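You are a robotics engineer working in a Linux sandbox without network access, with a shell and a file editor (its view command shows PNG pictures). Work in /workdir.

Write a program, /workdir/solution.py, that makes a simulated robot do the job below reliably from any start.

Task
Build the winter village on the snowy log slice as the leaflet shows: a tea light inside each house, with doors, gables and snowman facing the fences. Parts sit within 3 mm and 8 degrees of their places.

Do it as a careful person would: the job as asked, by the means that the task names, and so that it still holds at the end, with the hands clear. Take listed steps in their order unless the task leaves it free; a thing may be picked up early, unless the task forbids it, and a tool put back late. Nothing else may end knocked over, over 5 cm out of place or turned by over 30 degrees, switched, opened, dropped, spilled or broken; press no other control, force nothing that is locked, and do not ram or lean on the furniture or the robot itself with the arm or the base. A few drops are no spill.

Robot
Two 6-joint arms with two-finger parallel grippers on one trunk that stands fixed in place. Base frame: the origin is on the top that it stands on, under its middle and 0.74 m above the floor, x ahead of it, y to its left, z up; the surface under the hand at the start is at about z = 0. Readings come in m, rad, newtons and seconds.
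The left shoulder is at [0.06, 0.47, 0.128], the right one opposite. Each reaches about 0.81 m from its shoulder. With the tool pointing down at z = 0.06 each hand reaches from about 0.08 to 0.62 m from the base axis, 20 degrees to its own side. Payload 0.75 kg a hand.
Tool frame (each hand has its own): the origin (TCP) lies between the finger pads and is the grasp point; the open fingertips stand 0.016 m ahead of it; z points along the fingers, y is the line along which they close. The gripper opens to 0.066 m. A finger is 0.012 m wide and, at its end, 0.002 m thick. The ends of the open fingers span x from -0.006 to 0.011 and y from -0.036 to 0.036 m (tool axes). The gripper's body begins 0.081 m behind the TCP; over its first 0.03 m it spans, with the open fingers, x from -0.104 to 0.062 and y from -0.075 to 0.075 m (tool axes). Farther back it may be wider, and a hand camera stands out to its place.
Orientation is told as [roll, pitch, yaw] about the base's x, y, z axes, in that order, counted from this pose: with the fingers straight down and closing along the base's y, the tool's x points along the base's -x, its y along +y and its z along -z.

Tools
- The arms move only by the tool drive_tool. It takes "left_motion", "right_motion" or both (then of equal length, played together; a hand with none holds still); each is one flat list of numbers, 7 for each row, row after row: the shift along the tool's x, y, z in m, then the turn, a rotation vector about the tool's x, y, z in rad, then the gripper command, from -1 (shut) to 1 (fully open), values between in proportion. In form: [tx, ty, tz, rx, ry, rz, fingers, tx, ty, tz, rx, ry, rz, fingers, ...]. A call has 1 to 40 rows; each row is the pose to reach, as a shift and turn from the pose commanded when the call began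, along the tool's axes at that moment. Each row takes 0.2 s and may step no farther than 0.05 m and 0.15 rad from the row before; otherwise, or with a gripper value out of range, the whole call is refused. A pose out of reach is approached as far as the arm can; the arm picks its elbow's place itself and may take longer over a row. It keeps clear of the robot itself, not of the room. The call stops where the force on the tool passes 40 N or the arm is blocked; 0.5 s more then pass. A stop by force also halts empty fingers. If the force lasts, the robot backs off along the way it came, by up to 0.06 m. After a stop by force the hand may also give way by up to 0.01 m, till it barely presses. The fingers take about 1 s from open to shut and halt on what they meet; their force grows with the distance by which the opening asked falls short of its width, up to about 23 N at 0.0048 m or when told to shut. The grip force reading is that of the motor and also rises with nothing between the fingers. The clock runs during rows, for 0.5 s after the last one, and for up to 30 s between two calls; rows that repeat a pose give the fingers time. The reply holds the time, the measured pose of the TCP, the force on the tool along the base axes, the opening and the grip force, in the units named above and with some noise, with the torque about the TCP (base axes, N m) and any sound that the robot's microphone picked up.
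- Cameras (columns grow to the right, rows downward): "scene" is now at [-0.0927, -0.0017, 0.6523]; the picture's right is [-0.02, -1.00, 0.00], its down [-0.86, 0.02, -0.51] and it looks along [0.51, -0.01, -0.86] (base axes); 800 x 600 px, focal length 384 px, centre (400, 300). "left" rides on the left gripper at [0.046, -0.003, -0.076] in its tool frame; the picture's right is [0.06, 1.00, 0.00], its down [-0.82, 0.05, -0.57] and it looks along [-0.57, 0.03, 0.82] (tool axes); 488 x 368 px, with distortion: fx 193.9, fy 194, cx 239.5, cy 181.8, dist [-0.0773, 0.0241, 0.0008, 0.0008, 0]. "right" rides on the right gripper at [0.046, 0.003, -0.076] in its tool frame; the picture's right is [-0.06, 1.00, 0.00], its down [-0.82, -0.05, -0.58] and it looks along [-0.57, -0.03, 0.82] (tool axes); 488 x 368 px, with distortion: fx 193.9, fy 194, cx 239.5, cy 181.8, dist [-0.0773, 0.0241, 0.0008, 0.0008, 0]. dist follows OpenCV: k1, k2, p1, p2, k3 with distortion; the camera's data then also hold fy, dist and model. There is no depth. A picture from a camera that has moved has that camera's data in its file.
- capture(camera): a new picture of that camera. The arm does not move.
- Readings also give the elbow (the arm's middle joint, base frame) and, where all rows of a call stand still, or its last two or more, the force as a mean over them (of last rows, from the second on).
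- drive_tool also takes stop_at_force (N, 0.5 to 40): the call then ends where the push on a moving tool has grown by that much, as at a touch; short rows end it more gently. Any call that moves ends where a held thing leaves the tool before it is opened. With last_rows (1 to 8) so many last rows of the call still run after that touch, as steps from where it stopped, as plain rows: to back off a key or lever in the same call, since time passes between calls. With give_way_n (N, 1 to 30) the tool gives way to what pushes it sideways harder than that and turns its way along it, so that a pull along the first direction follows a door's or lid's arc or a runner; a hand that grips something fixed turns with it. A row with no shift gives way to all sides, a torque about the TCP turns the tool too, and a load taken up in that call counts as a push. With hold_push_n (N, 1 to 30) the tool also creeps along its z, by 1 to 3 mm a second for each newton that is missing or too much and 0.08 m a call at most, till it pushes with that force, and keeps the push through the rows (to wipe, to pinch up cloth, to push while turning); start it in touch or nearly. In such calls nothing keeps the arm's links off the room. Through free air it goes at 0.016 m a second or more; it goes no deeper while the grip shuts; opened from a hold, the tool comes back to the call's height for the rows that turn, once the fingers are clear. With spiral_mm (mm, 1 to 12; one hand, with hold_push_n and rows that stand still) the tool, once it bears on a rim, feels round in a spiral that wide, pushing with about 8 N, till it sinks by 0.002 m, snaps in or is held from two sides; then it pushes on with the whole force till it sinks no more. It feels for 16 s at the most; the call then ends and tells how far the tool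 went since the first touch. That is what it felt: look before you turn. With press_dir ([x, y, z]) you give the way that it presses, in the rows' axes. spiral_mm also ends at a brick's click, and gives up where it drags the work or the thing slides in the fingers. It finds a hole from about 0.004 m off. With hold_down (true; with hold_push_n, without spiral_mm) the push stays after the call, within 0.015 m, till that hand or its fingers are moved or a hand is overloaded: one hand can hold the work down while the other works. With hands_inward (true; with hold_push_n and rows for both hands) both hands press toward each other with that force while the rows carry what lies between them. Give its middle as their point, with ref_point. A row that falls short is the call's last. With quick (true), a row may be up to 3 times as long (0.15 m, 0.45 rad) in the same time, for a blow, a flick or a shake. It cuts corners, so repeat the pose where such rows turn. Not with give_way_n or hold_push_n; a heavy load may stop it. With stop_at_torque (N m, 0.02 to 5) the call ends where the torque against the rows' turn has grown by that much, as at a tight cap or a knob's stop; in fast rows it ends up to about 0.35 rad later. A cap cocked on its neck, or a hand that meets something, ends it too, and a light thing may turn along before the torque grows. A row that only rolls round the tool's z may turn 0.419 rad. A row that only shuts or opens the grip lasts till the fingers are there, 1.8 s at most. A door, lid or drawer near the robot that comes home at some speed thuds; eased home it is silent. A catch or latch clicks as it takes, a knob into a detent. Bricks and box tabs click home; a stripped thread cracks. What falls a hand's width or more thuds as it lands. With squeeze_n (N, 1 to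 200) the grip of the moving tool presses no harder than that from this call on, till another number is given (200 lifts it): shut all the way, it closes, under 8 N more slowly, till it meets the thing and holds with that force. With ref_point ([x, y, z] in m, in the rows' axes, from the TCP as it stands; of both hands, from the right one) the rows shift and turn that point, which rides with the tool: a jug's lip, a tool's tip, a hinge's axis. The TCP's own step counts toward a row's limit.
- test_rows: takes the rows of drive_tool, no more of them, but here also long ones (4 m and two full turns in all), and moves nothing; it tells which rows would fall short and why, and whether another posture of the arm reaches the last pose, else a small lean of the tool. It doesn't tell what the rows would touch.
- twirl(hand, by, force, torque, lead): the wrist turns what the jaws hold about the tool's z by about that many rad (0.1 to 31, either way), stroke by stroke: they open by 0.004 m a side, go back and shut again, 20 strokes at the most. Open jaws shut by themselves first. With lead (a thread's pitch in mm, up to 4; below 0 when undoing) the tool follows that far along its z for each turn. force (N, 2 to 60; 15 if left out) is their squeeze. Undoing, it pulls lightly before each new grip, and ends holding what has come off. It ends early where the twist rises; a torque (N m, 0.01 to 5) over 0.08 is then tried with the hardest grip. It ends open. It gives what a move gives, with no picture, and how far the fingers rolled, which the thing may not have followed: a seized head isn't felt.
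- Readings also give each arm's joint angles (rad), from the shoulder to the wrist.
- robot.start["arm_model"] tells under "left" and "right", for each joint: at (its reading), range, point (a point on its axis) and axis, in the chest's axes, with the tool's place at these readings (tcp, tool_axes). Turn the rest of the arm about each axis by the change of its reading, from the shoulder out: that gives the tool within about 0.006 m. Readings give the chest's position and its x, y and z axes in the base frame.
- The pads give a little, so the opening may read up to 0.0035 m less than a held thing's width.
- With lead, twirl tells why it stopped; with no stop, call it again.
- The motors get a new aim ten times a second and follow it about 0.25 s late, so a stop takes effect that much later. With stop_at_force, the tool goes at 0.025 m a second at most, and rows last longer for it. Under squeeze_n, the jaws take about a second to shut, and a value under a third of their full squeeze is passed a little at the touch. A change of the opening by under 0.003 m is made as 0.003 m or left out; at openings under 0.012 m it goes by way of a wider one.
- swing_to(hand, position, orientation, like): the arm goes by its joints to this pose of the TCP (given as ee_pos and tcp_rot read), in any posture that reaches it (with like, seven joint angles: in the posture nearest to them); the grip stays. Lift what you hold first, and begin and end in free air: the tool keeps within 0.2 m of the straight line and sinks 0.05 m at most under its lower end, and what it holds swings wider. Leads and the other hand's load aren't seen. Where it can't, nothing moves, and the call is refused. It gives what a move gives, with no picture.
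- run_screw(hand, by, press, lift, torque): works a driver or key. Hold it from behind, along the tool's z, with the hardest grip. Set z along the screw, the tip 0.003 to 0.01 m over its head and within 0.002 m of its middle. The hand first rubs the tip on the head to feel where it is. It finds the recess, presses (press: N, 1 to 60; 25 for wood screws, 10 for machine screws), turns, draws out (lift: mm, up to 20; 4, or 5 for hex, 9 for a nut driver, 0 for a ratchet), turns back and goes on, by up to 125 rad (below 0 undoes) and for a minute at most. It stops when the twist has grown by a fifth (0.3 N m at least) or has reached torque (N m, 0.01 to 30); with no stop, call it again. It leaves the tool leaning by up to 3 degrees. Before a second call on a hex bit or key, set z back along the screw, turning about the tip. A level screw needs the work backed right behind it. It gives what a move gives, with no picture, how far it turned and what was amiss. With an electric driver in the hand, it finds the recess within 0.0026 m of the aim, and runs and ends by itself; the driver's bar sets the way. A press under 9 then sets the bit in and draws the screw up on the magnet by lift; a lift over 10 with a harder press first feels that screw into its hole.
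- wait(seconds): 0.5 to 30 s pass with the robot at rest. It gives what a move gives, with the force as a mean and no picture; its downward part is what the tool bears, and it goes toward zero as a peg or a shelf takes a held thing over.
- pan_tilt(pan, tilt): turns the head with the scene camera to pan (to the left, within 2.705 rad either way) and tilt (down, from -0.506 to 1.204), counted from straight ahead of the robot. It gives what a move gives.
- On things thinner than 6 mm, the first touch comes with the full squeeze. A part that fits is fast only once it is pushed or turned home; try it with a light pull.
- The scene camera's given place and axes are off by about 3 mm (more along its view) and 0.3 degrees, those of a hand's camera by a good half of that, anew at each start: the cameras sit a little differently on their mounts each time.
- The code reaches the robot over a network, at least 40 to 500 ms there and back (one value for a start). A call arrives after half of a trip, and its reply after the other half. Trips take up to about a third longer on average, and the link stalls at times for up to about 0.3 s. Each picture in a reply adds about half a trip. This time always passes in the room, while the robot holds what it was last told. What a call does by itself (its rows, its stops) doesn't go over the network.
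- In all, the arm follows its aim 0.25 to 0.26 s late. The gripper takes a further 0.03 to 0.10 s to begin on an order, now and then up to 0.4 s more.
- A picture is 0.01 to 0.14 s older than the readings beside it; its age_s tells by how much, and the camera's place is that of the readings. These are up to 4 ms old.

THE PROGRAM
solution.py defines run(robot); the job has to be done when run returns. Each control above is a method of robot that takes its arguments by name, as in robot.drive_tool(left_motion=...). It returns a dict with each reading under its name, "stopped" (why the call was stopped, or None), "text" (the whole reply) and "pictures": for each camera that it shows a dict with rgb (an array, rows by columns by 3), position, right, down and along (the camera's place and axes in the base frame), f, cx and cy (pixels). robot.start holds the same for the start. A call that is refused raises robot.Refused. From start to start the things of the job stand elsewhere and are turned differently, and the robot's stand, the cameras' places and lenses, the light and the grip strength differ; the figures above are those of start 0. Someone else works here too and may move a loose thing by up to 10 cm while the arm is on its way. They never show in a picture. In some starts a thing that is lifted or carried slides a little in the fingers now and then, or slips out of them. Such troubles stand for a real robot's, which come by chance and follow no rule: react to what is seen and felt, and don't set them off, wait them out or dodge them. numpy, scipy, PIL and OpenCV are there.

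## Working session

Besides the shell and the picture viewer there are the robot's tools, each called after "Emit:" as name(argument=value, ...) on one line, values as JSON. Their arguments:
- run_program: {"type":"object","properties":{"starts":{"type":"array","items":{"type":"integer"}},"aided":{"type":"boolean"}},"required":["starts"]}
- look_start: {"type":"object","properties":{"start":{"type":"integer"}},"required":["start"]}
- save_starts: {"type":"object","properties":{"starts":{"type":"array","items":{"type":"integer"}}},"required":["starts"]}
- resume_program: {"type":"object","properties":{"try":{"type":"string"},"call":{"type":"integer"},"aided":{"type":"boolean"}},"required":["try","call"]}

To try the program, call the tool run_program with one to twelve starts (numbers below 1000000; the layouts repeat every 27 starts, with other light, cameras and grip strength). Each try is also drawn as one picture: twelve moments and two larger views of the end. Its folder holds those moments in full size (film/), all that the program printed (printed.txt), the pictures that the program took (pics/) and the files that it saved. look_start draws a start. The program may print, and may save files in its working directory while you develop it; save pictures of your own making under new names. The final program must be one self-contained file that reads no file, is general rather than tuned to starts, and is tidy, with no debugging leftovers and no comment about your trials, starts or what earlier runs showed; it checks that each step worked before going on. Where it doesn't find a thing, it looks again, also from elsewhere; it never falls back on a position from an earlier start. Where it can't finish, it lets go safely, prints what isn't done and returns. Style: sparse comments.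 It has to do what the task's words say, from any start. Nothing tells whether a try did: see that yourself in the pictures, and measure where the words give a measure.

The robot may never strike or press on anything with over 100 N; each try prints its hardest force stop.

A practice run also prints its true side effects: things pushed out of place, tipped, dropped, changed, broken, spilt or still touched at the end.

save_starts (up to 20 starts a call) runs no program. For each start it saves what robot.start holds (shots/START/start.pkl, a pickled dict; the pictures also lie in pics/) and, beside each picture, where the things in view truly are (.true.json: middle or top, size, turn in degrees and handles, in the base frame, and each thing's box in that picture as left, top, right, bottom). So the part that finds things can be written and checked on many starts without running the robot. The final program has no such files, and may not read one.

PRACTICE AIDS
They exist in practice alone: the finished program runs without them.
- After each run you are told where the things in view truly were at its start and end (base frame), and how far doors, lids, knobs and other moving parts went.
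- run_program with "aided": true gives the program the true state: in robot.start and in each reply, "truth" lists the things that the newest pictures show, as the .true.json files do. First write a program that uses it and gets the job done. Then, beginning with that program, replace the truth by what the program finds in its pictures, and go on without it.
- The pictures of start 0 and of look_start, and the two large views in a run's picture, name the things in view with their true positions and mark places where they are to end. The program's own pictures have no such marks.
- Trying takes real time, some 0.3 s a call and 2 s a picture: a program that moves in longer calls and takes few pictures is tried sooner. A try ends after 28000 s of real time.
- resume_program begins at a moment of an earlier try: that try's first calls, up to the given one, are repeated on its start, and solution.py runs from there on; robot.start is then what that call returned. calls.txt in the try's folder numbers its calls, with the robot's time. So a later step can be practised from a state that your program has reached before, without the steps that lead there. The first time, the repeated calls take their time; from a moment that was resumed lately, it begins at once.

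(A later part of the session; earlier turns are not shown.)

View /workdir/pics/ov.jpg

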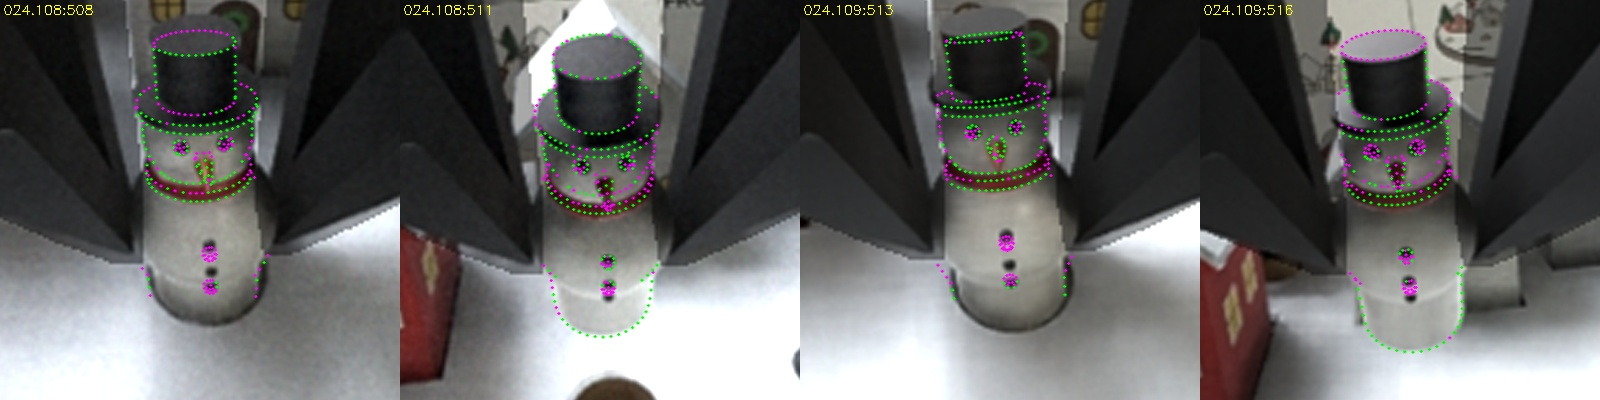

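```bash
cd /workdir; wc -l src/*.py; cat src/h_job.py
```

```text
   102 src/a_geom.py
   266 src/b_models.py
   439 src/c_vision.py
   223 src/d_arm.py
   137 src/e_space.py
   186 src/f_grasp.py
   237 src/g_scene.py
   411 src/h_job.py
  2001 total
# ---------------------------------------------------------------- the job

# Target (x, y on the hand's own side), distance, heading and pitch of the looks around.
TOUR = np.array([(330, 0, 270, -30, 10), (330, 20, 250, -110, 20), (320, 30, 240, 55, 0), (380, 340, 280, 90, 18),
                 (380, 320, 300, 0, 25), (370, 300, 290, -85, 28), (330, 320, 280, -175, 15), (170, 230, 260, -130, 10)])
HOVER, PECKS, PATIENCE, MOST_MOVES = 4, 9, 10, 250


class Job:
    def __init__(self, robot):
        self.robot, self.scene = robot, Scene()
        self.arms = [Arm(robot, 'left'), Arm(robot, 'right')]
        self.busy, self.head, self.surprises = None, None, []
        self.troubles, self.detours = Counter(), Counter()

    # Getting about

    def travel(self, arm, q, relief=None):
        relief = relief or self.scene.relief()
        if self.busy not in (None, arm):
            self.park(self.busy, relief)
        self.busy = arm
        arm.follow(route(arm, q, relief))
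        if arm.held:
            arm.held.T = arm.tool() @ arm.held.in_hand

    def park(self, arm, relief=None):
        self.travel(arm, arm.pointing_down(300, 430, 220), relief)
        self.busy = None

    # Looking

    def hand_view(self, arm):
        picture = self.robot.capture(camera=arm.name)['pictures'][arm.name]
        view = View(picture, arm.camera(), [apply(arm.tool(), both(FINGER.quads, arm.width))])
        if arm.tint is not None:
            view.classify(arm.tint)
        return view

    def far_view(self, arm):
        """A picture past what the hand holds."""
        view = self.hand_view(arm)
        if arm.held:
            view.block(apply(arm.held.T, arm.held.mesh.solid))
        return view

    def head_view(self):
        picture = self.robot.capture(camera='scene')['pictures']['scene']
        view = View(picture, camera_pose(picture) if self.head is None else self.head)
        view.classify(tint_of([view]))
        if self.head is None:
            self.scene.find_board(view)
            self.head = view.T
        self.scene.find_leaflet(view)
        return view

    def tour(self, arm, relief, vary):
        """Pictures from all around one side. The first tour also calibrates the arm."""
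        shots = []
        for x, y, distance, heading, pitch in TOUR + vary * RANDOM.standard_normal(TOUR.shape) * [50, 50, 15, 25, 6]:
            q = arm.joints(arm.looking([x, y * arm.side, 30], distance + np.arange(0, 121, 20), heading * DEG * arm.side, pitch * DEG))
            q = q[relief.passable(arm, q)]
            if len(q):
                self.travel(arm, q[0], relief)
                shots.append((arm.q, self.far_view(arm)))
        if arm.tint is None:
            self.calibrate(arm, shots)
        return [view for _, view in shots]

    def calibrate(self, arm, shots):
        """Finds the camera's cast and the arm's errors, roughly at first and then once more from there."""
        sightings = {}
        for rough in (4, 0):
            arm.tint = tint_of([view for _, view in shots])
            for q, view in shots:
                view.T, doubt = arm.camera(q), rough / (1 + len(sightings)) + .5
                view.classify(arm.tint)
                seen = align_camera(view, self.scene.fixtures(), spread(*[3 * doubt] * 3, *[doubt] * 3))
                sightings[view] = q, view.T, seen
                if rough or view is shots[-1][1]:
                    arm.calibrate(sightings.values())

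    def survey(self, vary):
        """Finds the parts anew from all around. If some don't show, looks closer at what is not accounted for."""
        scene = self.scene
        for arm in sorted(self.arms, key=lambda arm: arm is not self.busy):
            self.park(arm)
            arm.opening = 0 if arm.held else OPEN
        views = [self.head_view()]
        scene.find_village(views)
        views, self.surprises, high = views + self.surprises, [], scene.relief().flooded()
        for arm in self.arms:
            views += self.tour(arm, high, vary)
            self.park(arm, high)
        scene.update(views)
        if scene.missing() and scene.heaps():
            for spot, side in itertools.product(scene.heaps(), (Z, unit(Z + Y), unit(Z - Y))):
                with suppress(Setback):
                    views.append(self.far_view(self.face(spot, side, high, views)))
            scene.update(views)

    def look_at(self, part, arm):
        """Corrects a part's pose by a new picture, which has to show it about where it was."""
        scene, view, lean = self.scene, self.hand_view(arm), .05 if part.upright else 2
        sigma = spread(2, 2, .4, lean, lean, 3)
        fits = [scene.refit(part, [view], sigma)]
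        if fits[0][1] < .66:
            starts = likely_poses(*part.body, view, shift(part.centre), spread(8, 8, 0, 4 * int(lean), 4 * int(lean), 15))
            fits += [scene.refit(part, [view], sigma, start=start) for start in starts]
        T, share, due = max(fits, key=lambda fit: fit[1] * min(1, fit[2] / fits[0][2]) + .1 * (fit is fits[0]))
        note('look', part.kind, offset(part.T, T, part.mesh.centre) / spread(1, 1, 1, 1, 1, 1), fits[0][1], share, due, view, [(part.mesh, T)], self.scene.bodies(part))
        if share < (.22 if part.faint else .33) and due > 8:
            scene.forget(part)
            self.surprises = [view]
            raise Setback(f'the {part.kind} is no longer where it was')
        part.T = T
        return view

    def face(self, spot, side, relief, views, *without):
        """Brings a hand's camera near a spot, to a new place as far to the given side as can be. Returns that arm."""
        distance, heading, pitch = np.mgrid[130:300:40, 0:360:20, -10:46:18].reshape(3, -1)
        faces, options = np.concatenate([apply(shift(-spot) @ T, m.solid) for m, T in self.scene.bodies(*without)]), []
        for arm in self.arms:
            q = arm.joints(arm.looking(spot, distance, heading * DEG, pitch * DEG))
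            q = q[relief.passable(arm, q)]
            if len(q):
                eyes = arm.camera(q)[:, :3, 3]
                score = unit(eyes - spot) @ side - norm(eyes - spot) / 500 - (cast(faces, eyes - spot)[0] < 1)
                score += .2 * (arm is self.busy) - .4 * sum(norm(eyes - view.T[:3, 3]) < 60 for view in views)
                options.append((score.max(), arm, q[score.argmax()]))
        if not options:
            raise Setback('no place to look from')
        _, arm, q = max(options, key=lambda option: option[0])
        self.travel(arm, q, relief)
        return arm

    def inspect(self, part, spot, side):
        """A close picture of a spot on a part."""
        scene = self.scene
        view = self.look_at(part, self.face(point(part.T, spot), part.T[:3, :3] @ side, scene.relief(), part.views, part))
        for body in scene.bodies(part)[:-3]:
            view.explain(*body)
        part.views.append(view)
        return view

    def orient(self, part):
        """Finds which way a house's door or the snowman's nose points, looking closely from more sides till it is plain."""
        if part.family == 'house':
            turns = shift(part.mesh.centre) @ pose(Rotation.create_group('O').as_matrix()) @ shift(-part.mesh.centre)
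            spot, side, measure, margin = [-24, 0, 18], unit(.5 * Z - X), likeness, 250
        else:
            turns = turn(Z, np.arange(120) * 3 * DEG)
            spot, side, measure, margin = [-12, 0, 42], unit(1.5 * Z - X), face_marks, 2.2
        close = []
        for looks in range(6):
            scores = measure(part.mesh, part.T @ turns, close or part.views)
            best = turns[scores.argmax()]
            rivals = np.trace(inv(best) @ turns, axis1=1, axis2=2) < 3.7
            part.T, scores = part.T @ best, scores - scores.max()
            frontal = [view for view in close if unit(point(inv(part.T), view.T[:3, 3]))[0] < -.25]
            note('orient', part.kind, scores[rivals].max(), part.T, len(frontal))
            if frontal and scores[rivals].max() < -margin or looks == 5:
                break
            other = inv(best) @ turns[rivals][scores[rivals].argmax()] if frontal and looks in (2, 4) else np.eye(4)
            before, view = part.T, self.inspect(part, point(other, spot), other[:3, :3] @ side)
            close = [view] if differ(before, part.T, part) else close + [view]
        part.views, part.oriented = frontal or close, True
        if part.family == 'snowman':
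            part.T = self.scene.refit(part, part.views[-1:], SIGHTING, ())[0]

    def check_hold(self, arm, *expected):
        view, part, tool = self.hand_view(arm), arm.held, arm.tool()
        share = self.scene.fit_hold(part, view, tool, expected)
        if part.oriented and (share < .22 or abs(arm.width - part.width) > 5):
            note('width', arm.width, part.width)
            part.oriented = False
            raise Setback(f'the {part.kind} is not in the fingers as it was')
        if part.family == 'snowman':
            part.T = self.scene.refit(part, [view], SIGHTING, ())[0]
        part.in_hand = rigid(inv(tool) @ part.T)
        return view

    def sight(self, view, index):
        """Fits the village, and the part that this step builds on, to a picture."""
        scene, under = self.scene, STEPS[index][2]
        share = scene.fit_village([view], SIGHTING)
        note('village', twist(scene.village) / spread(1, 1, 1, 1, 1, 1), share)
        if share < .35:
            raise Setback('the log slice is no longer where it was')
        if under is not None:
            base = scene.built[under]
            base.T, share, due = scene.refit(base, [view], spread(.4, .4, .2, .2, .2, .6), CLOSE[1:])
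            if share < .33 and due > 30:
                raise Setback(f'the {base.kind} is no longer in its place')

    def verify(self, index, part):
        """Counts a step as built if its part is seen to sit right; in doubt, from two more sides."""
        scene, sides = self.scene, [unit(Z - X + Y), unit(Z - X - Y)]
        if not part.oriented:
            self.orient(part)
        while True:
            for view in part.views:
                scene.register(view)
            if scene.seated(index, part, part.views):
                scene.built[index] = part
                return True
            if not sides:
                return False
            self.inspect(part, part.mesh.centre, sides.pop() @ part.T[:3, :3])

    # Handling

    def pick(self, plan):
        """Takes a part, unless a close look calls for a new plan."""
        arm, part, planned = plan.arm, plan.part, plan.part.T
        arm.opening = max(plan.opening, 14)
        above = apply(part.T, part.mesh.corners)[:, 2].max() + 25 - (part.T @ plan.grasp)[2, 3]
        high, low = (arm.joints(backed(part.T @ plan.grasp, height)) for height in (max(above, APPROACH), APPROACH))
        self.travel(arm, high if self.scene.relief().passable(arm, high[None])[0] and abs(high - low).max() < .4 else low)
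        view = self.look_at(part, arm)
        if not differ(planned, part.T, part):
            arm.glide(backed(part.T @ plan.grasp, 20), 9)
            arm.settle(backed(part.T @ plan.grasp, 20), PAD, spread(1.5, 1.5, 5, 2, 2, 2), 2)
            view = self.look_at(part, arm)
        goal = part.T @ plan.grasp
        if differ(planned, part.T, part) or self.scene.ground.clearance(apply(backed(goal, APPROACH), HAND_POINTS), 5) < 3:
            part.views, part.oriented = [view], part.symmetry > 1
            return
        arm.glide(backed(goal, 2), 8)
        if norm(arm.settle(shift(.5 * Z) @ goal, PAD, spread(1, 1, 1.2, 1.5, 1.5, 1.5), 4)[:3]) > 4:
            raise Setback(f'the fingers do not get around the {part.kind}')
        arm.grip(0, squeeze_n=part.squeeze)
        missed = twist(inv(arm.tool() @ shift(PAD)) @ goal @ shift(PAD))
        note('grip', part.kind, missed / spread(1, 1, 1, 1, 1, 1), arm.width, plan.width)
        if not -6 < arm.width - plan.width < 3 or arm.width < 1:
            raise Setback(f'the fingers did not close on the {part.kind}')
        part.in_hand = shift(PAD) @ from_twist(missed * [1, 0, 1, 0, 1, 0]) @ shift(-PAD) @ inv(plan.grasp)
        arm.held, part.width, part.holds, part.views = part, arm.width, [part.in_hand], []
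        arm.glide(backed(arm.tool(), 25), 8)
        self.check_hold(arm)

    def let_go(self, arm, opening):
        part = arm.held
        part.T = arm.tool() @ part.in_hand
        arm.grip(max(opening, 14))
        arm.held = part.in_hand = None
        arm.glide(backed(arm.tool(), 15), 5)
        arm.glide(backed(arm.tool(), 30))

    def set_down(self, plan):
        arm, part = plan.arm, plan.part
        self.travel(arm, arm.joints(shift(25 * Z) @ plan.target @ inv(part.in_hand)))
        self.check_hold(arm)
        foot, goal = part.in_hand[:3, 3], shift(6 * Z) @ plan.target @ inv(part.in_hand)
        arm.glide(goal, 8)
        arm.settle(goal, foot, spread(3, 3, 2, 1, 1, 3), 2)
        arm.lower(foot, plan.target[2, 3], 10, 2.5)
        self.let_go(arm, plan.release)
        T = fitted(part.mesh, part.T, [self.hand_view(arm)], self.scene.bodies(part), self.scene.ground)[0]
        part.T = shift((self.scene.ground.height(T[:3, 3]) - apply(T, part.mesh.corners)[:, 2].min()) * Z) @ T
        part.views, part.oriented = [self.look_at(part, arm)], part.symmetry > 1

    def insert(self, plan, index):
        scene, arm, part = self.scene, plan.arm, plan.part
        spin, depth = inv(scene.seat(index)[0]) @ plan.target, scene.seat(index)[1]

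        def aim(height):
            return scene.seat(index)[0] @ spin @ shift((depth + height) * Z) @ inv(part.in_hand)

        def descend(height, tolerance):
            arm.glide(aim(height + 1.5), 8)
            arm.settle(aim(height), part.in_hand[:3, 3], tolerance, 3)

        self.travel(arm, arm.joints(aim(40 if part.family == 'house' else 25)))
        self.sight(self.check_hold(arm), index)
        if part.family == 'house':
            descend(17, spread(1.2, 1.2, 3, 1, 1, 1))
        force, shakes = (2.5, (.8, 1.1)) if part.squeeze < 10 else (3.2, (1, 1.7))
        for peck in range(PECKS):
            if differ(inv(plan.grasp), part.in_hand, part):
                return arm.follow([raised(arm, arm.q, 20)], 8)
            descend(HOVER, spread(1.5, 1.5, 1.5, .8, .8, .8 if part.symmetry < 24 else 3))
            holds = len(part.holds)
            self.sight(self.check_hold(arm), index)
            if len(part.holds) > holds:
                continue
            foot, aside = part.in_hand[:3, 3], shift(RANDOM.normal(0, .25 * min(peck, 3), 3) * [1, 1, 0])
            left = arm.settle(aside @ aim(-1), foot, spread(.65, .65, .65, 1.5, 1.5, .6 if part.symmetry < 24 else 3), 5, hovering=True)
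            arm.lower(foot, point(aim(0), foot)[2], depth, force, shakes)
            self.sight(self.check_hold(arm, scene.seat(index)[0] @ spin), index)
            off = inv(scene.seat(index)[0]) @ part.T
            note('PECK', part.kind, peck, left / spread(1, 1, 1, 1, 1, 1), point(aim(0), foot)[:2], depth, twist(off @ inv(spin)) / spread(1, 1, 1, 1, 1, 1))
            if off[2, 3] < np.clip(depth - 3.7, 1.3, 3.5 + peck) and tilt_of(off) < 6 * DEG:
                break
        else:
            raise Setback(f'the {part.kind} does not go in')
        self.let_go(arm, plan.release)
        part.views, part.oriented = [self.hand_view(arm)], part.symmetry > 1
        self.sight(part.views[0], index)
        if not self.verify(index, part):
            raise Setback(f'the {part.kind} does not sit in its place')
        arm.awkward.clear()

    # Deciding

    def plan(self, part):
        """The way to the part's seat or, where that is awkward, to a place from which it can be taken better."""
        scene, relief, direct = self.scene, self.scene.relief(part), None
        if part.oriented and part.step is not None and scene.ready(part.step):
            direct = Plan(self.arms, part, scene.seats(part.step, part), np.zeros(part.symmetry), relief, 40, final=True)
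            if direct.cost <= 9:
                return direct
        places, later = resting_poses(self.arms, part, relief, scene.clutter)
        detour = Plan(self.arms, part, places, later + 2.5 * self.detours[part.step], relief, direct.cost if direct and direct.arm else 70)
        return direct if direct and not detour.arm else detour

    def advance(self, index):
        """Takes the part for a step or what lies in its way, or goes on with the one in hand."""
        scene, kind = self.scene, STEPS[index][0]
        parts = [arm.held for arm in self.arms if arm.held]
        if not parts:
            parts = [p for p in scene.loose() if p.kind == kind]
            if not parts:
                raise Setback(f'the {kind} is not to be seen')
            for part in parts:
                if not part.oriented and (part.family == 'house' or part.T[2, 2] > .7):
                    self.orient(part)
                if part.oriented and norm(part.T[:3, 3] - scene.seat(index)[0][:3, 3]) < 8 and self.verify(index, part):
                    return
            parts = scene.in_the_way(index) or parts
            for part in parts:
                part.step = index if part.kind == kind else None
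        plan = min(map(self.plan, parts), key=lambda plan: plan.cost if plan.arm else np.inf)
        if not plan.arm:
            if plan.part.in_hand is None:
                scene.forget(plan.part)
            raise Setback(f'no way to move the {plan.part.kind}')
        note('PLAN', index, kind, plan.cost, plan.final, plan.arm.name, plan.opening, plan.release, plan.part.T @ plan.grasp @ pose(POINTING_DOWN), plan.target @ plan.grasp @ pose(POINTING_DOWN))
        if not plan.arm.held:
            self.pick(plan)
        elif plan.final:
            self.insert(plan, plan.part.step)
        else:
            self.detours[plan.part.step] += 1
            plan.part.rested.append(plan.target)
            self.set_down(plan)

    def withdraw(self, arm):
        """Gets the hand clear after a setback."""
        arm.awkward.append(arm.q)
        with suppress(Setback):
            if not arm.held and arm.opening < 14:
                arm.grip(max(arm.width + 12, 14))
            up = raised(arm, arm.q, 50)
            arm.follow([up if self.scene.ground.passable(arm, up[None], 0)[0] and arm.tool()[2, 3] < 160 else arm.q], 10, rest=4)
        if arm.held and arm.width < 1:
            self.scene.forget(arm.held)
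            arm.held = None

    def give_up(self):
        for arm in self.arms:
            with suppress(Setback):
                if arm.held:
                    arm.held.oriented, arm.held.step = False, None
                    plan = self.plan(arm.held)
                    if plan.arm:
                        self.set_down(plan)
            with suppress(Setback):
                if arm.held:
                    corners = apply(arm.tool() @ arm.held.in_hand, arm.held.mesh.corners)
                    arm.glide(shift((1 - (corners[:, 2] - self.scene.relief().height(corners)).min()) * Z) @ arm.tool())
            with suppress(Setback):
                if arm.held:
                    self.let_go(arm, arm.width + 12)
                self.park(arm)

    def unbuilt(self):
        return [i for i in ORDER if i not in self.scene.built]

    def work(self):
        stale = True
        for _ in range(MOST_MOVES):
            index = (self.unbuilt() + [len(STEPS)])[0]
            try:
                if stale or not self.unbuilt():
                    self.survey(self.troubles[index] > 1)
                    stale = False
                    if not self.unbuilt():
                        return
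                else:
                    self.advance(index)
            except (Setback, ValueError, LookupError, cv2.error) as setback:
                print('Setback:', setback)
                note('' if isinstance(setback, Setback) else 'Error ' + __import__('traceback').format_exc())
                stale = True
                self.troubles[index] += 1
                if self.busy:
                    self.withdraw(self.busy)
                if self.troubles[index] > PATIENCE:
                    break
        self.give_up()


ORDER = range(len(STEPS))


def run(robot):
    job = Job(robot)
    job.work()
    for index in job.unbuilt():
        print(f'Not done: the {STEPS[index][0]} ({STEPS[index][1]}).')
```

```bash
cd /workdir; cat src/g_scene.py src/a_geom.py
```

```text
# ---------------------------------------------------------------- what is known of the table

CLOSE, SIGHTING, CAMERA_ERROR = (4, 2.5, 1.3, .8), spread(1.5, 1.5, .7, .2, .2, .5), spread(9, 9, 9, 1, 1, 1)

# The leaflet's steps: the part, its recess, the step that it stands on, and the heights of the rim and of its seat.
STEPS = (
    *[('tea light', colour, None, -6, -10) for colour in ('red', 'white', 'blue')],
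    *[(colour + ' house', colour, None, 0, -6) for colour in ('red', 'white', 'blue')],
    *[(colour + ' roof', colour, 3 + i, 46, 39.8) for i, colour in enumerate(('red', 'white', 'blue'))],
    ('tower', 'tower', None, 0, -10), ('spire', 'tower', 9, 90.5, 83),
    ('green fir', 'back', None, 0, -10), ('green fir', 'left', None, 0, -10), ('teal fir', 'right', None, 0, -10),
    ('lamp', 'lamp', None, 0, -10), ('snowman', 'snowman', None, 0, -10),
    ('fence', 'left slot', None, 0, -10), ('fence', 'right slot', None, 0, -10),
)


def levelled(T):
    return shift([*T[:2, 3], BOARD_HEIGHT + SLICE_HEIGHT]) @ turn(Z, yaw_of(T))


class Scene:
    """The poses of the slice and of the parts, and which steps are built."""

    def __init__(self):
        self.village = BOARD_POSE @ shift([-2, 0, BOARD_HEIGHT + SLICE_HEIGHT])
        self.board, self.leaflet = BOARD_POSE, LEAFLET_POSE
        self.ground = Relief.of_room(self.board, self.village, self.leaflet)
        self.parts, self.built, self.clutter = [], {}, np.zeros((0, 3))

    def slice(self):
        return [(HOLES, self.village), (SLICE, self.village)]

    def fixtures(self):
        return self.slice() + [(BOARD_MESH, self.board), (TABLE_MESH, BOARD_POSE), (LEAFLET, self.leaflet)]

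    def loose(self):
        return [p for p in self.parts if p not in self.built.values()]

    def missing(self):
        return list((Counter(step[0] for step in STEPS) - Counter(p.kind for p in self.parts)).elements())

    def heaps(self):
        """The middles of the densest patches of clutter."""
        crowd, heaps = cKDTree(self.clutter).query_ball_point(self.clutter, 16, return_length=True), []
        while len(heaps) < 4 and crowd.max(initial=0) > 9:
            heaps.append(self.clutter[crowd.argmax()])
            crowd *= norm(self.clutter - heaps[-1]) > 90
        return heaps

    def bodies(self, *without):
        return [p.body for p in self.parts if p not in without] + [(SLICE, self.village), (BOARD_MESH, self.board), (LEAFLET, self.leaflet)]

    def relief(self, without=None):
        return self.ground.including([p.body for p in self.parts if p is not without and p.in_hand is None])

    def seat(self, index):
        """The pose in which a step's part is to end, and how far below the rim that is."""
        _, recess, under, rim, seat = STEPS[index]
        base = self.village @ shift([*RECESSES[recess][0], 0]) if under is None else self.built[under].T
        return base @ shift(seat * Z), rim - seat

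    def ready(self, index):
        """Whether all that belongs under or inside a step's part is in place."""
        return all(i in self.built for i in range(index) if STEPS[i][1] == STEPS[index][1])

    def in_the_way(self, index):
        """Loose parts of other kinds that lie where a step's part is to go."""
        kind, seat = STEPS[index][0], inv(self.seat(index)[0])
        low, high = MESHES[kind].corners.min(0), MESHES[kind].corners.max(0)
        inside = [((P > low) & (P < high)).all(1).any() for P in (apply(seat @ p.T, p.mesh.skin) for p in self.loose())]
        return [p for p in itertools.compress(self.loose(), inside) if p.kind != kind]

    def seats(self, index, part):
        return self.seat(index)[0] @ turn(Z, np.arange(part.symmetry) * 2 * np.pi / part.symmetry)

    def forget(self, part):
        self.parts.remove(part)
        self.built = {i: p for i, p in self.built.items() if p is not part}
        self.built = {i: p for i, p in self.built.items() if STEPS[i][2] is None or STEPS[i][2] in self.built}

    def move_village(self, T):
        for part in self.built.values():
            part.T = rigid(T @ inv(self.village) @ part.T)
        self.village = rigid(T)

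    def fit_village(self, views, sigma, widths=CLOSE):
        """Fits the slice and what is built on it to the views. Returns the share of edges that they confirm."""
        def joined():
            return self.slice() + [p.body for p in self.built.values()]

        self.move_village(levelled(self.village))
        others = [p.body for p in self.loose()]
        self.move_village(refine(joined(), views, sigma, self.village, others, widths)[0] @ self.village)
        return np.divide(*agreement(joined(), views, others))

    def find_village(self, views):
        """Looks for the slice where it was, and else all around."""
        before, sigma = levelled(self.village), spread(4, 4, .05, .02, .02, 3)
        tried = [(self.fit_village(views, sigma), self.village)]
        if tried[0][0] < .5:
            best = climb(lambda v: evidence(SLICE, before @ from_twist(v), views), spread(60, 60, 0, 0, 0, 20), 8)
            for change in RANDOM.standard_normal((12, 6)) * spread(3, 3, 0, 0, 0, 5):
                self.move_village(before @ from_twist(best + change))
                tried.append((self.fit_village(views, 2 * sigma, (7, *CLOSE)), self.village))
        share, T = max(tried, key=lambda t: t[0])
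        note('find village', share, T)
        self.move_village(T if share > .35 else before)
        if share <= .35:
            raise Setback('the log slice is not to be seen')
        self.ground = Relief.of_room(self.board, self.village, self.leaflet)

    def find_board(self, view):
        """Finds the board with the slice on it. The first few mm that it seems off are put down to the camera."""
        given = view.T
        for doubt in range(1, 10):
            view.T = given
            self.find_leaflet(view)
            for scale in (doubt, 1):
                align_camera(view, self.fixtures(), scale * CAMERA_ERROR)
            if np.divide(*agreement(self.fixtures(), [view])) > .45:
                break
        else:
            raise Setback('the board with the log slice is not to be seen')
        off = twist(inv(self.board) @ given @ inv(view.T) @ self.board) * [1, 1, 0, 0, 0, 1]
        note('board', off, doubt)
        M = self.board @ from_twist(off - np.clip(off, -CAMERA_ERROR, CAMERA_ERROR)) @ inv(self.board)
        self.board, self.village, view.T = M @ self.board, M @ self.village, M @ view.T

    def find_leaflet(self, view):
        """Its margins are brighter than the table beside them."""
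        def brightness(y):
            margins = np.array([(0, side * y, height) for side in (-1, 1) for height in range(10, 100, 5)])
            at = view.index(view.pixels(apply(inv(view.T) @ places @ LEAFLET_LEAN, margins)))
            return np.log(view.grey[..., 1].ravel()[at] + 20).sum(1)

        places = LEAFLET_POSE @ shift(np.arange(-250, 251)[:, None] * Y)
        self.leaflet = places[sum(brightness(215 - d) - brightness(215 + d) for d in (3, 6, 9)).argmax()]

    def register(self, view):
        """Corrects a view's pose by the slice."""
        M = refine(self.slice(), [view], SIGHTING, self.village, [p.body for p in self.parts], CLOSE)[0]
        view.T = inv(M) @ view.T

    def refit(self, part, views, sigma, widths=CLOSE, start=None):
        """A part's pose as the views have it near the known one, the share of edges confirmed, and their length."""
        others, T = self.bodies(part), part.T if start is None else start
        T = refine([(part.mesh, T)], views, sigma, None, others, widths)[0] @ T
        if part.family == 'snowman' and part.oriented:
            T = refine([(part.mesh, T)], views, spread(.2, .2, .1, .1, .1, 8), T, others, CLOSE[1:])[0] @ T
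        found, due = agreement([(part.mesh, T)], views, others)
        return T, found / due, due

    def fit_hold(self, part, view, tool, expected=()):
        """Finds how a part sits in the fingers, where it may have slid or swung. Returns the share of edges confirmed."""
        others, pads, taken = self.bodies(part), tool @ shift(PAD), tool @ part.holds[-1]
        least = .85 * agreement([(part.mesh, taken)], [view], others)[1]
        unchanged = any(view.resembles(last, apply(taken, part.mesh.solid)) for last in part.views)

        def fit(start, sigma, widths=CLOSE):
            T = refine([(part.mesh, start)], [view], sigma, pads, others, widths)[0] @ start
            found, due = agreement([(part.mesh, T)], [view], others)
            changes = np.array([twist(inv(pads) @ T @ inv(hold) @ shift(PAD)) for hold in part.holds])
            unlikely = norm(changes / spread(400, 50, 400, 200, 300, 200)) + (norm(changes[:, :3]) / 45) ** 2
            return found / max(due, least) - unlikely.min(), T

        foot = apply(inv(view.T), taken[None, :3, 3])
        hidden = cast(faces_before(view, others, foot), foot)[0][0] < 1
        share, part.T = fit(tool @ part.in_hand if hidden else taken, spread(.7, .5, .5, .7, .7, 1), CLOSE[1:])
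        starts = [*expected, *(tool @ hold for hold in part.holds[:-1])]
        starts += [backed(tool, -drop) @ part.holds[-1] for drop in (-6, -3, 3, 6) if not unchanged]
        fits = [fit(start, spread(1, .5, 1, .7, 1.5, 1), CLOSE[1:]) for start in starts]
        fits.append(fit(taken, spread(3, 1, 4, 3, 10, 3), (6, *CLOSE)))
        if max(share, *(f[0] for f in fits)) < (.3 if unchanged else .45):
            starts = likely_poses(part.mesh, taken, view, pads, spread(4, 1, 5, 4, 25, 5))
            swings = pads @ turn(Y, np.array([-20, -10, 10, 20]) * DEG) @ inv(pads) @ taken
            fits += [fit(start, spread(3, 1, 3, 3, 8, 3)) for start in (*starts, *swings)]
        slid_share, slid = max(fits, key=lambda f: f[0])
        note('hold', part.kind, twist(inv(pads) @ part.T @ inv(taken) @ pads) / spread(1, 1, 1, 1, 1, 1), share, twist(inv(pads) @ slid @ inv(taken) @ pads) / spread(1, 1, 1, 1, 1, 1), slid_share, 'same' if unchanged else 'new', view, [(part.mesh, slid if slid_share > share + (.14 if unchanged else .07) else part.T)], others)
        if slid_share > max(share + (.14 if unchanged else .07), .25):
            share, part.T = slid_share, slid
            part.holds.append(rigid(inv(tool) @ slid))
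            note('SLID')
        part.views = [view]
        return max(share, .3 * unchanged)

    def seated(self, index, part, views):
        """Whether the views show the part in this step's seat; a single one has to be plain. Its pose is corrected either way."""
        free, share, _ = self.refit(part, views, spread(1, 1, 3, 2.5, 2.5, 3))
        seat = max(self.seats(index, part), key=lambda T: np.trace(inv(T) @ free))
        turned = yaw_of(inv(seat) @ free)
        part.T = seat @ turn(Z, turned if part.round or abs(turned) > 15 * DEG else 0)
        snug, snug_share, _ = self.refit(part, views, spread(.3, .3, .2, .3, .3, 1), CLOSE[1:])
        part.T, single = free if share > snug_share + .08 else snug, len(views) == 1
        off = offset(seat, part.T, part.mesh.centre)
        proud = offset(seat, free if single else part.T, part.mesh.centre)[2]
        note('SEATED', part.kind, offset(seat, free, part.mesh.centre) / spread(1, 1, 1, 1, 1, 1), share, offset(seat, snug, part.mesh.centre) / spread(1, 1, 1, 1, 1, 1), snug_share, views[-1], [part.body], self.bodies(part))
        return (max(share, snug_share) > (.25 if part.faint else .38) + .1 * single and norm(off[:2]) < 3
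                and proud < min(.55 * self.seat(index)[1] + .5, 3.7) and norm(off[3:5 + (part.symmetry < 24)]) < 4.5 * DEG)

    def find_missing(self, views, least):
        for kind, T in find(self.missing(), views, self.bodies(), self.ground, least):
            self.parts.append(Part(kind, T))
            note('found', kind, T)

    def update(self, views):
        """Keeps the parts that the views still show in their places, and searches for the others."""
        self.find_village(views)
        for part in [p for p in self.parts if p.in_hand is None]:
            T, share, due = self.refit(part, views, spread(1, 1, .3, .3, .3, 2), (2, 1.3, .8))
            note('keep', part.kind, share, due)
            if due > 20 and share < .25:
                self.forget(part)
            elif part in self.loose():
                part.T = T
        for index, part in list(self.built.items()):
            uppermost = not any(STEPS[i][1] == STEPS[index][1] for i in self.built if i > index)
            if uppermost and part.doubts < 2 and not self.seated(index, part, views):
                part.doubts += 1
                del self.built[index]
        for view in views:
            view.reset()
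            for body in self.slice()[:1] + self.bodies():
                view.explain(*body)
            table, leaflet = view.cover(apply(BOARD_POSE, TABLE_MESH.quads)), view.cover(apply(self.leaflet, LEAFLET.quads), 3)
            view.known[(~table | leaflet | view.cover(ARM_BASES.quads)).ravel()] = 255
        self.find_missing(views, 120)
        if self.missing():
            upon = np.concatenate([apply(T, mesh.quads) for mesh, T in self.slice()[:1] + [p.body for p in self.parts]])
            for view in views:
                view.question(view.cover(apply(self.village, SLICE.quads[SLICE.material == SNOW])) & ~view.cover(upon, 1))
            self.find_missing(views, 50)
        self.clutter = occupied(views, table_spots(self.ground, 6))
        note('clutter', len(self.clutter))
        for part in self.parts:
            part.views = [v for v in views if v.shows(part.centre[None])[0] and part.in_hand is None]


"""Builds the winter village on the log slice. Lengths are in mm, angles in rad."""
import itertools
from collections import Counter
from contextlib import suppress
from functools import cached_property

import cv2
import numpy as np
from scipy.optimize import least_squares
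from scipy.spatial import cKDTree
from scipy.spatial.transform import Rotation

DEG = np.pi / 180
X, Y, Z = np.eye(3)
RANDOM = np.random.default_rng(0)


# ---------------------------------------------------------------- rigid motions

def pose(R=np.eye(3), p=(0, 0, 0)):
    R, p = np.asarray(R, float), np.asarray(p, float)
    T = np.zeros(np.broadcast_shapes(R.shape[:-2], p.shape[:-1]) + (4, 4))
    T[..., :3, :3], T[..., :3, 3], T[..., 3, 3] = R, p, 1
    return T


def rot(v):
    v = np.asarray(v, float)
    return Rotation.from_rotvec(v.reshape(-1, 3)).as_matrix().reshape(v.shape + (3,))


def turn(axis, angle):
    return pose(rot(np.multiply.outer(angle, axis)))


def shift(p):
    return pose(p=p)


def inv(T):
    R = np.swapaxes(T[..., :3, :3], -1, -2)
    return pose(R, -(R @ T[..., :3, 3:])[..., 0])


def apply(T, P):
    return P @ np.swapaxes(T[..., :3, :3], -1, -2) + T[..., None, :3, 3]


def point(T, p):
    return T[..., :3, :3] @ p + T[..., :3, 3]


def from_twist(v):
    return pose(rot(v[..., 3:]), v[..., :3])


def twist(T):
    return np.r_[T[:3, 3], Rotation.from_matrix(T[:3, :3]).as_rotvec()]


def rigid(T):
    """The same pose, rid of rounding errors."""
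    return from_twist(twist(T))


def offset(A, B, at):
    """How a point of frame A has to shift, and the frame to turn, to get to B."""
    R = B[..., :3, :3] @ np.swapaxes(A[..., :3, :3], -1, -2)
    return np.concatenate([point(B, at) - point(A, at), Rotation.from_matrix(R).as_rotvec()], -1)


def norm(v):
    return np.linalg.norm(v, axis=-1)


def unit(v):
    return v / np.maximum(norm(v), 1e-9)[..., None]


def spread(*s):
    """Standard deviations of a twist: three in mm, three in degrees."""
    return np.r_[s[:3], np.multiply(s[3:], DEG)]


def tilt_of(T):
    return np.arccos(np.clip(T[..., 2, 2], -1, 1))


def yaw_of(T):
    return np.arctan2(T[..., 1, 0] - T[..., 0, 1], T[..., 0, 0] + T[..., 1, 1])


def facing(direction):
    """The least turn that takes z to this direction."""
    return turn(unit(np.cross(Z, direction) + 1e-8 * X), np.arccos(np.clip(direction[2], -1, 1)))


def circle(n):
    a = np.arange(n) * 2 * np.pi / n
    return np.c_[np.cos(a), np.sin(a)]
```

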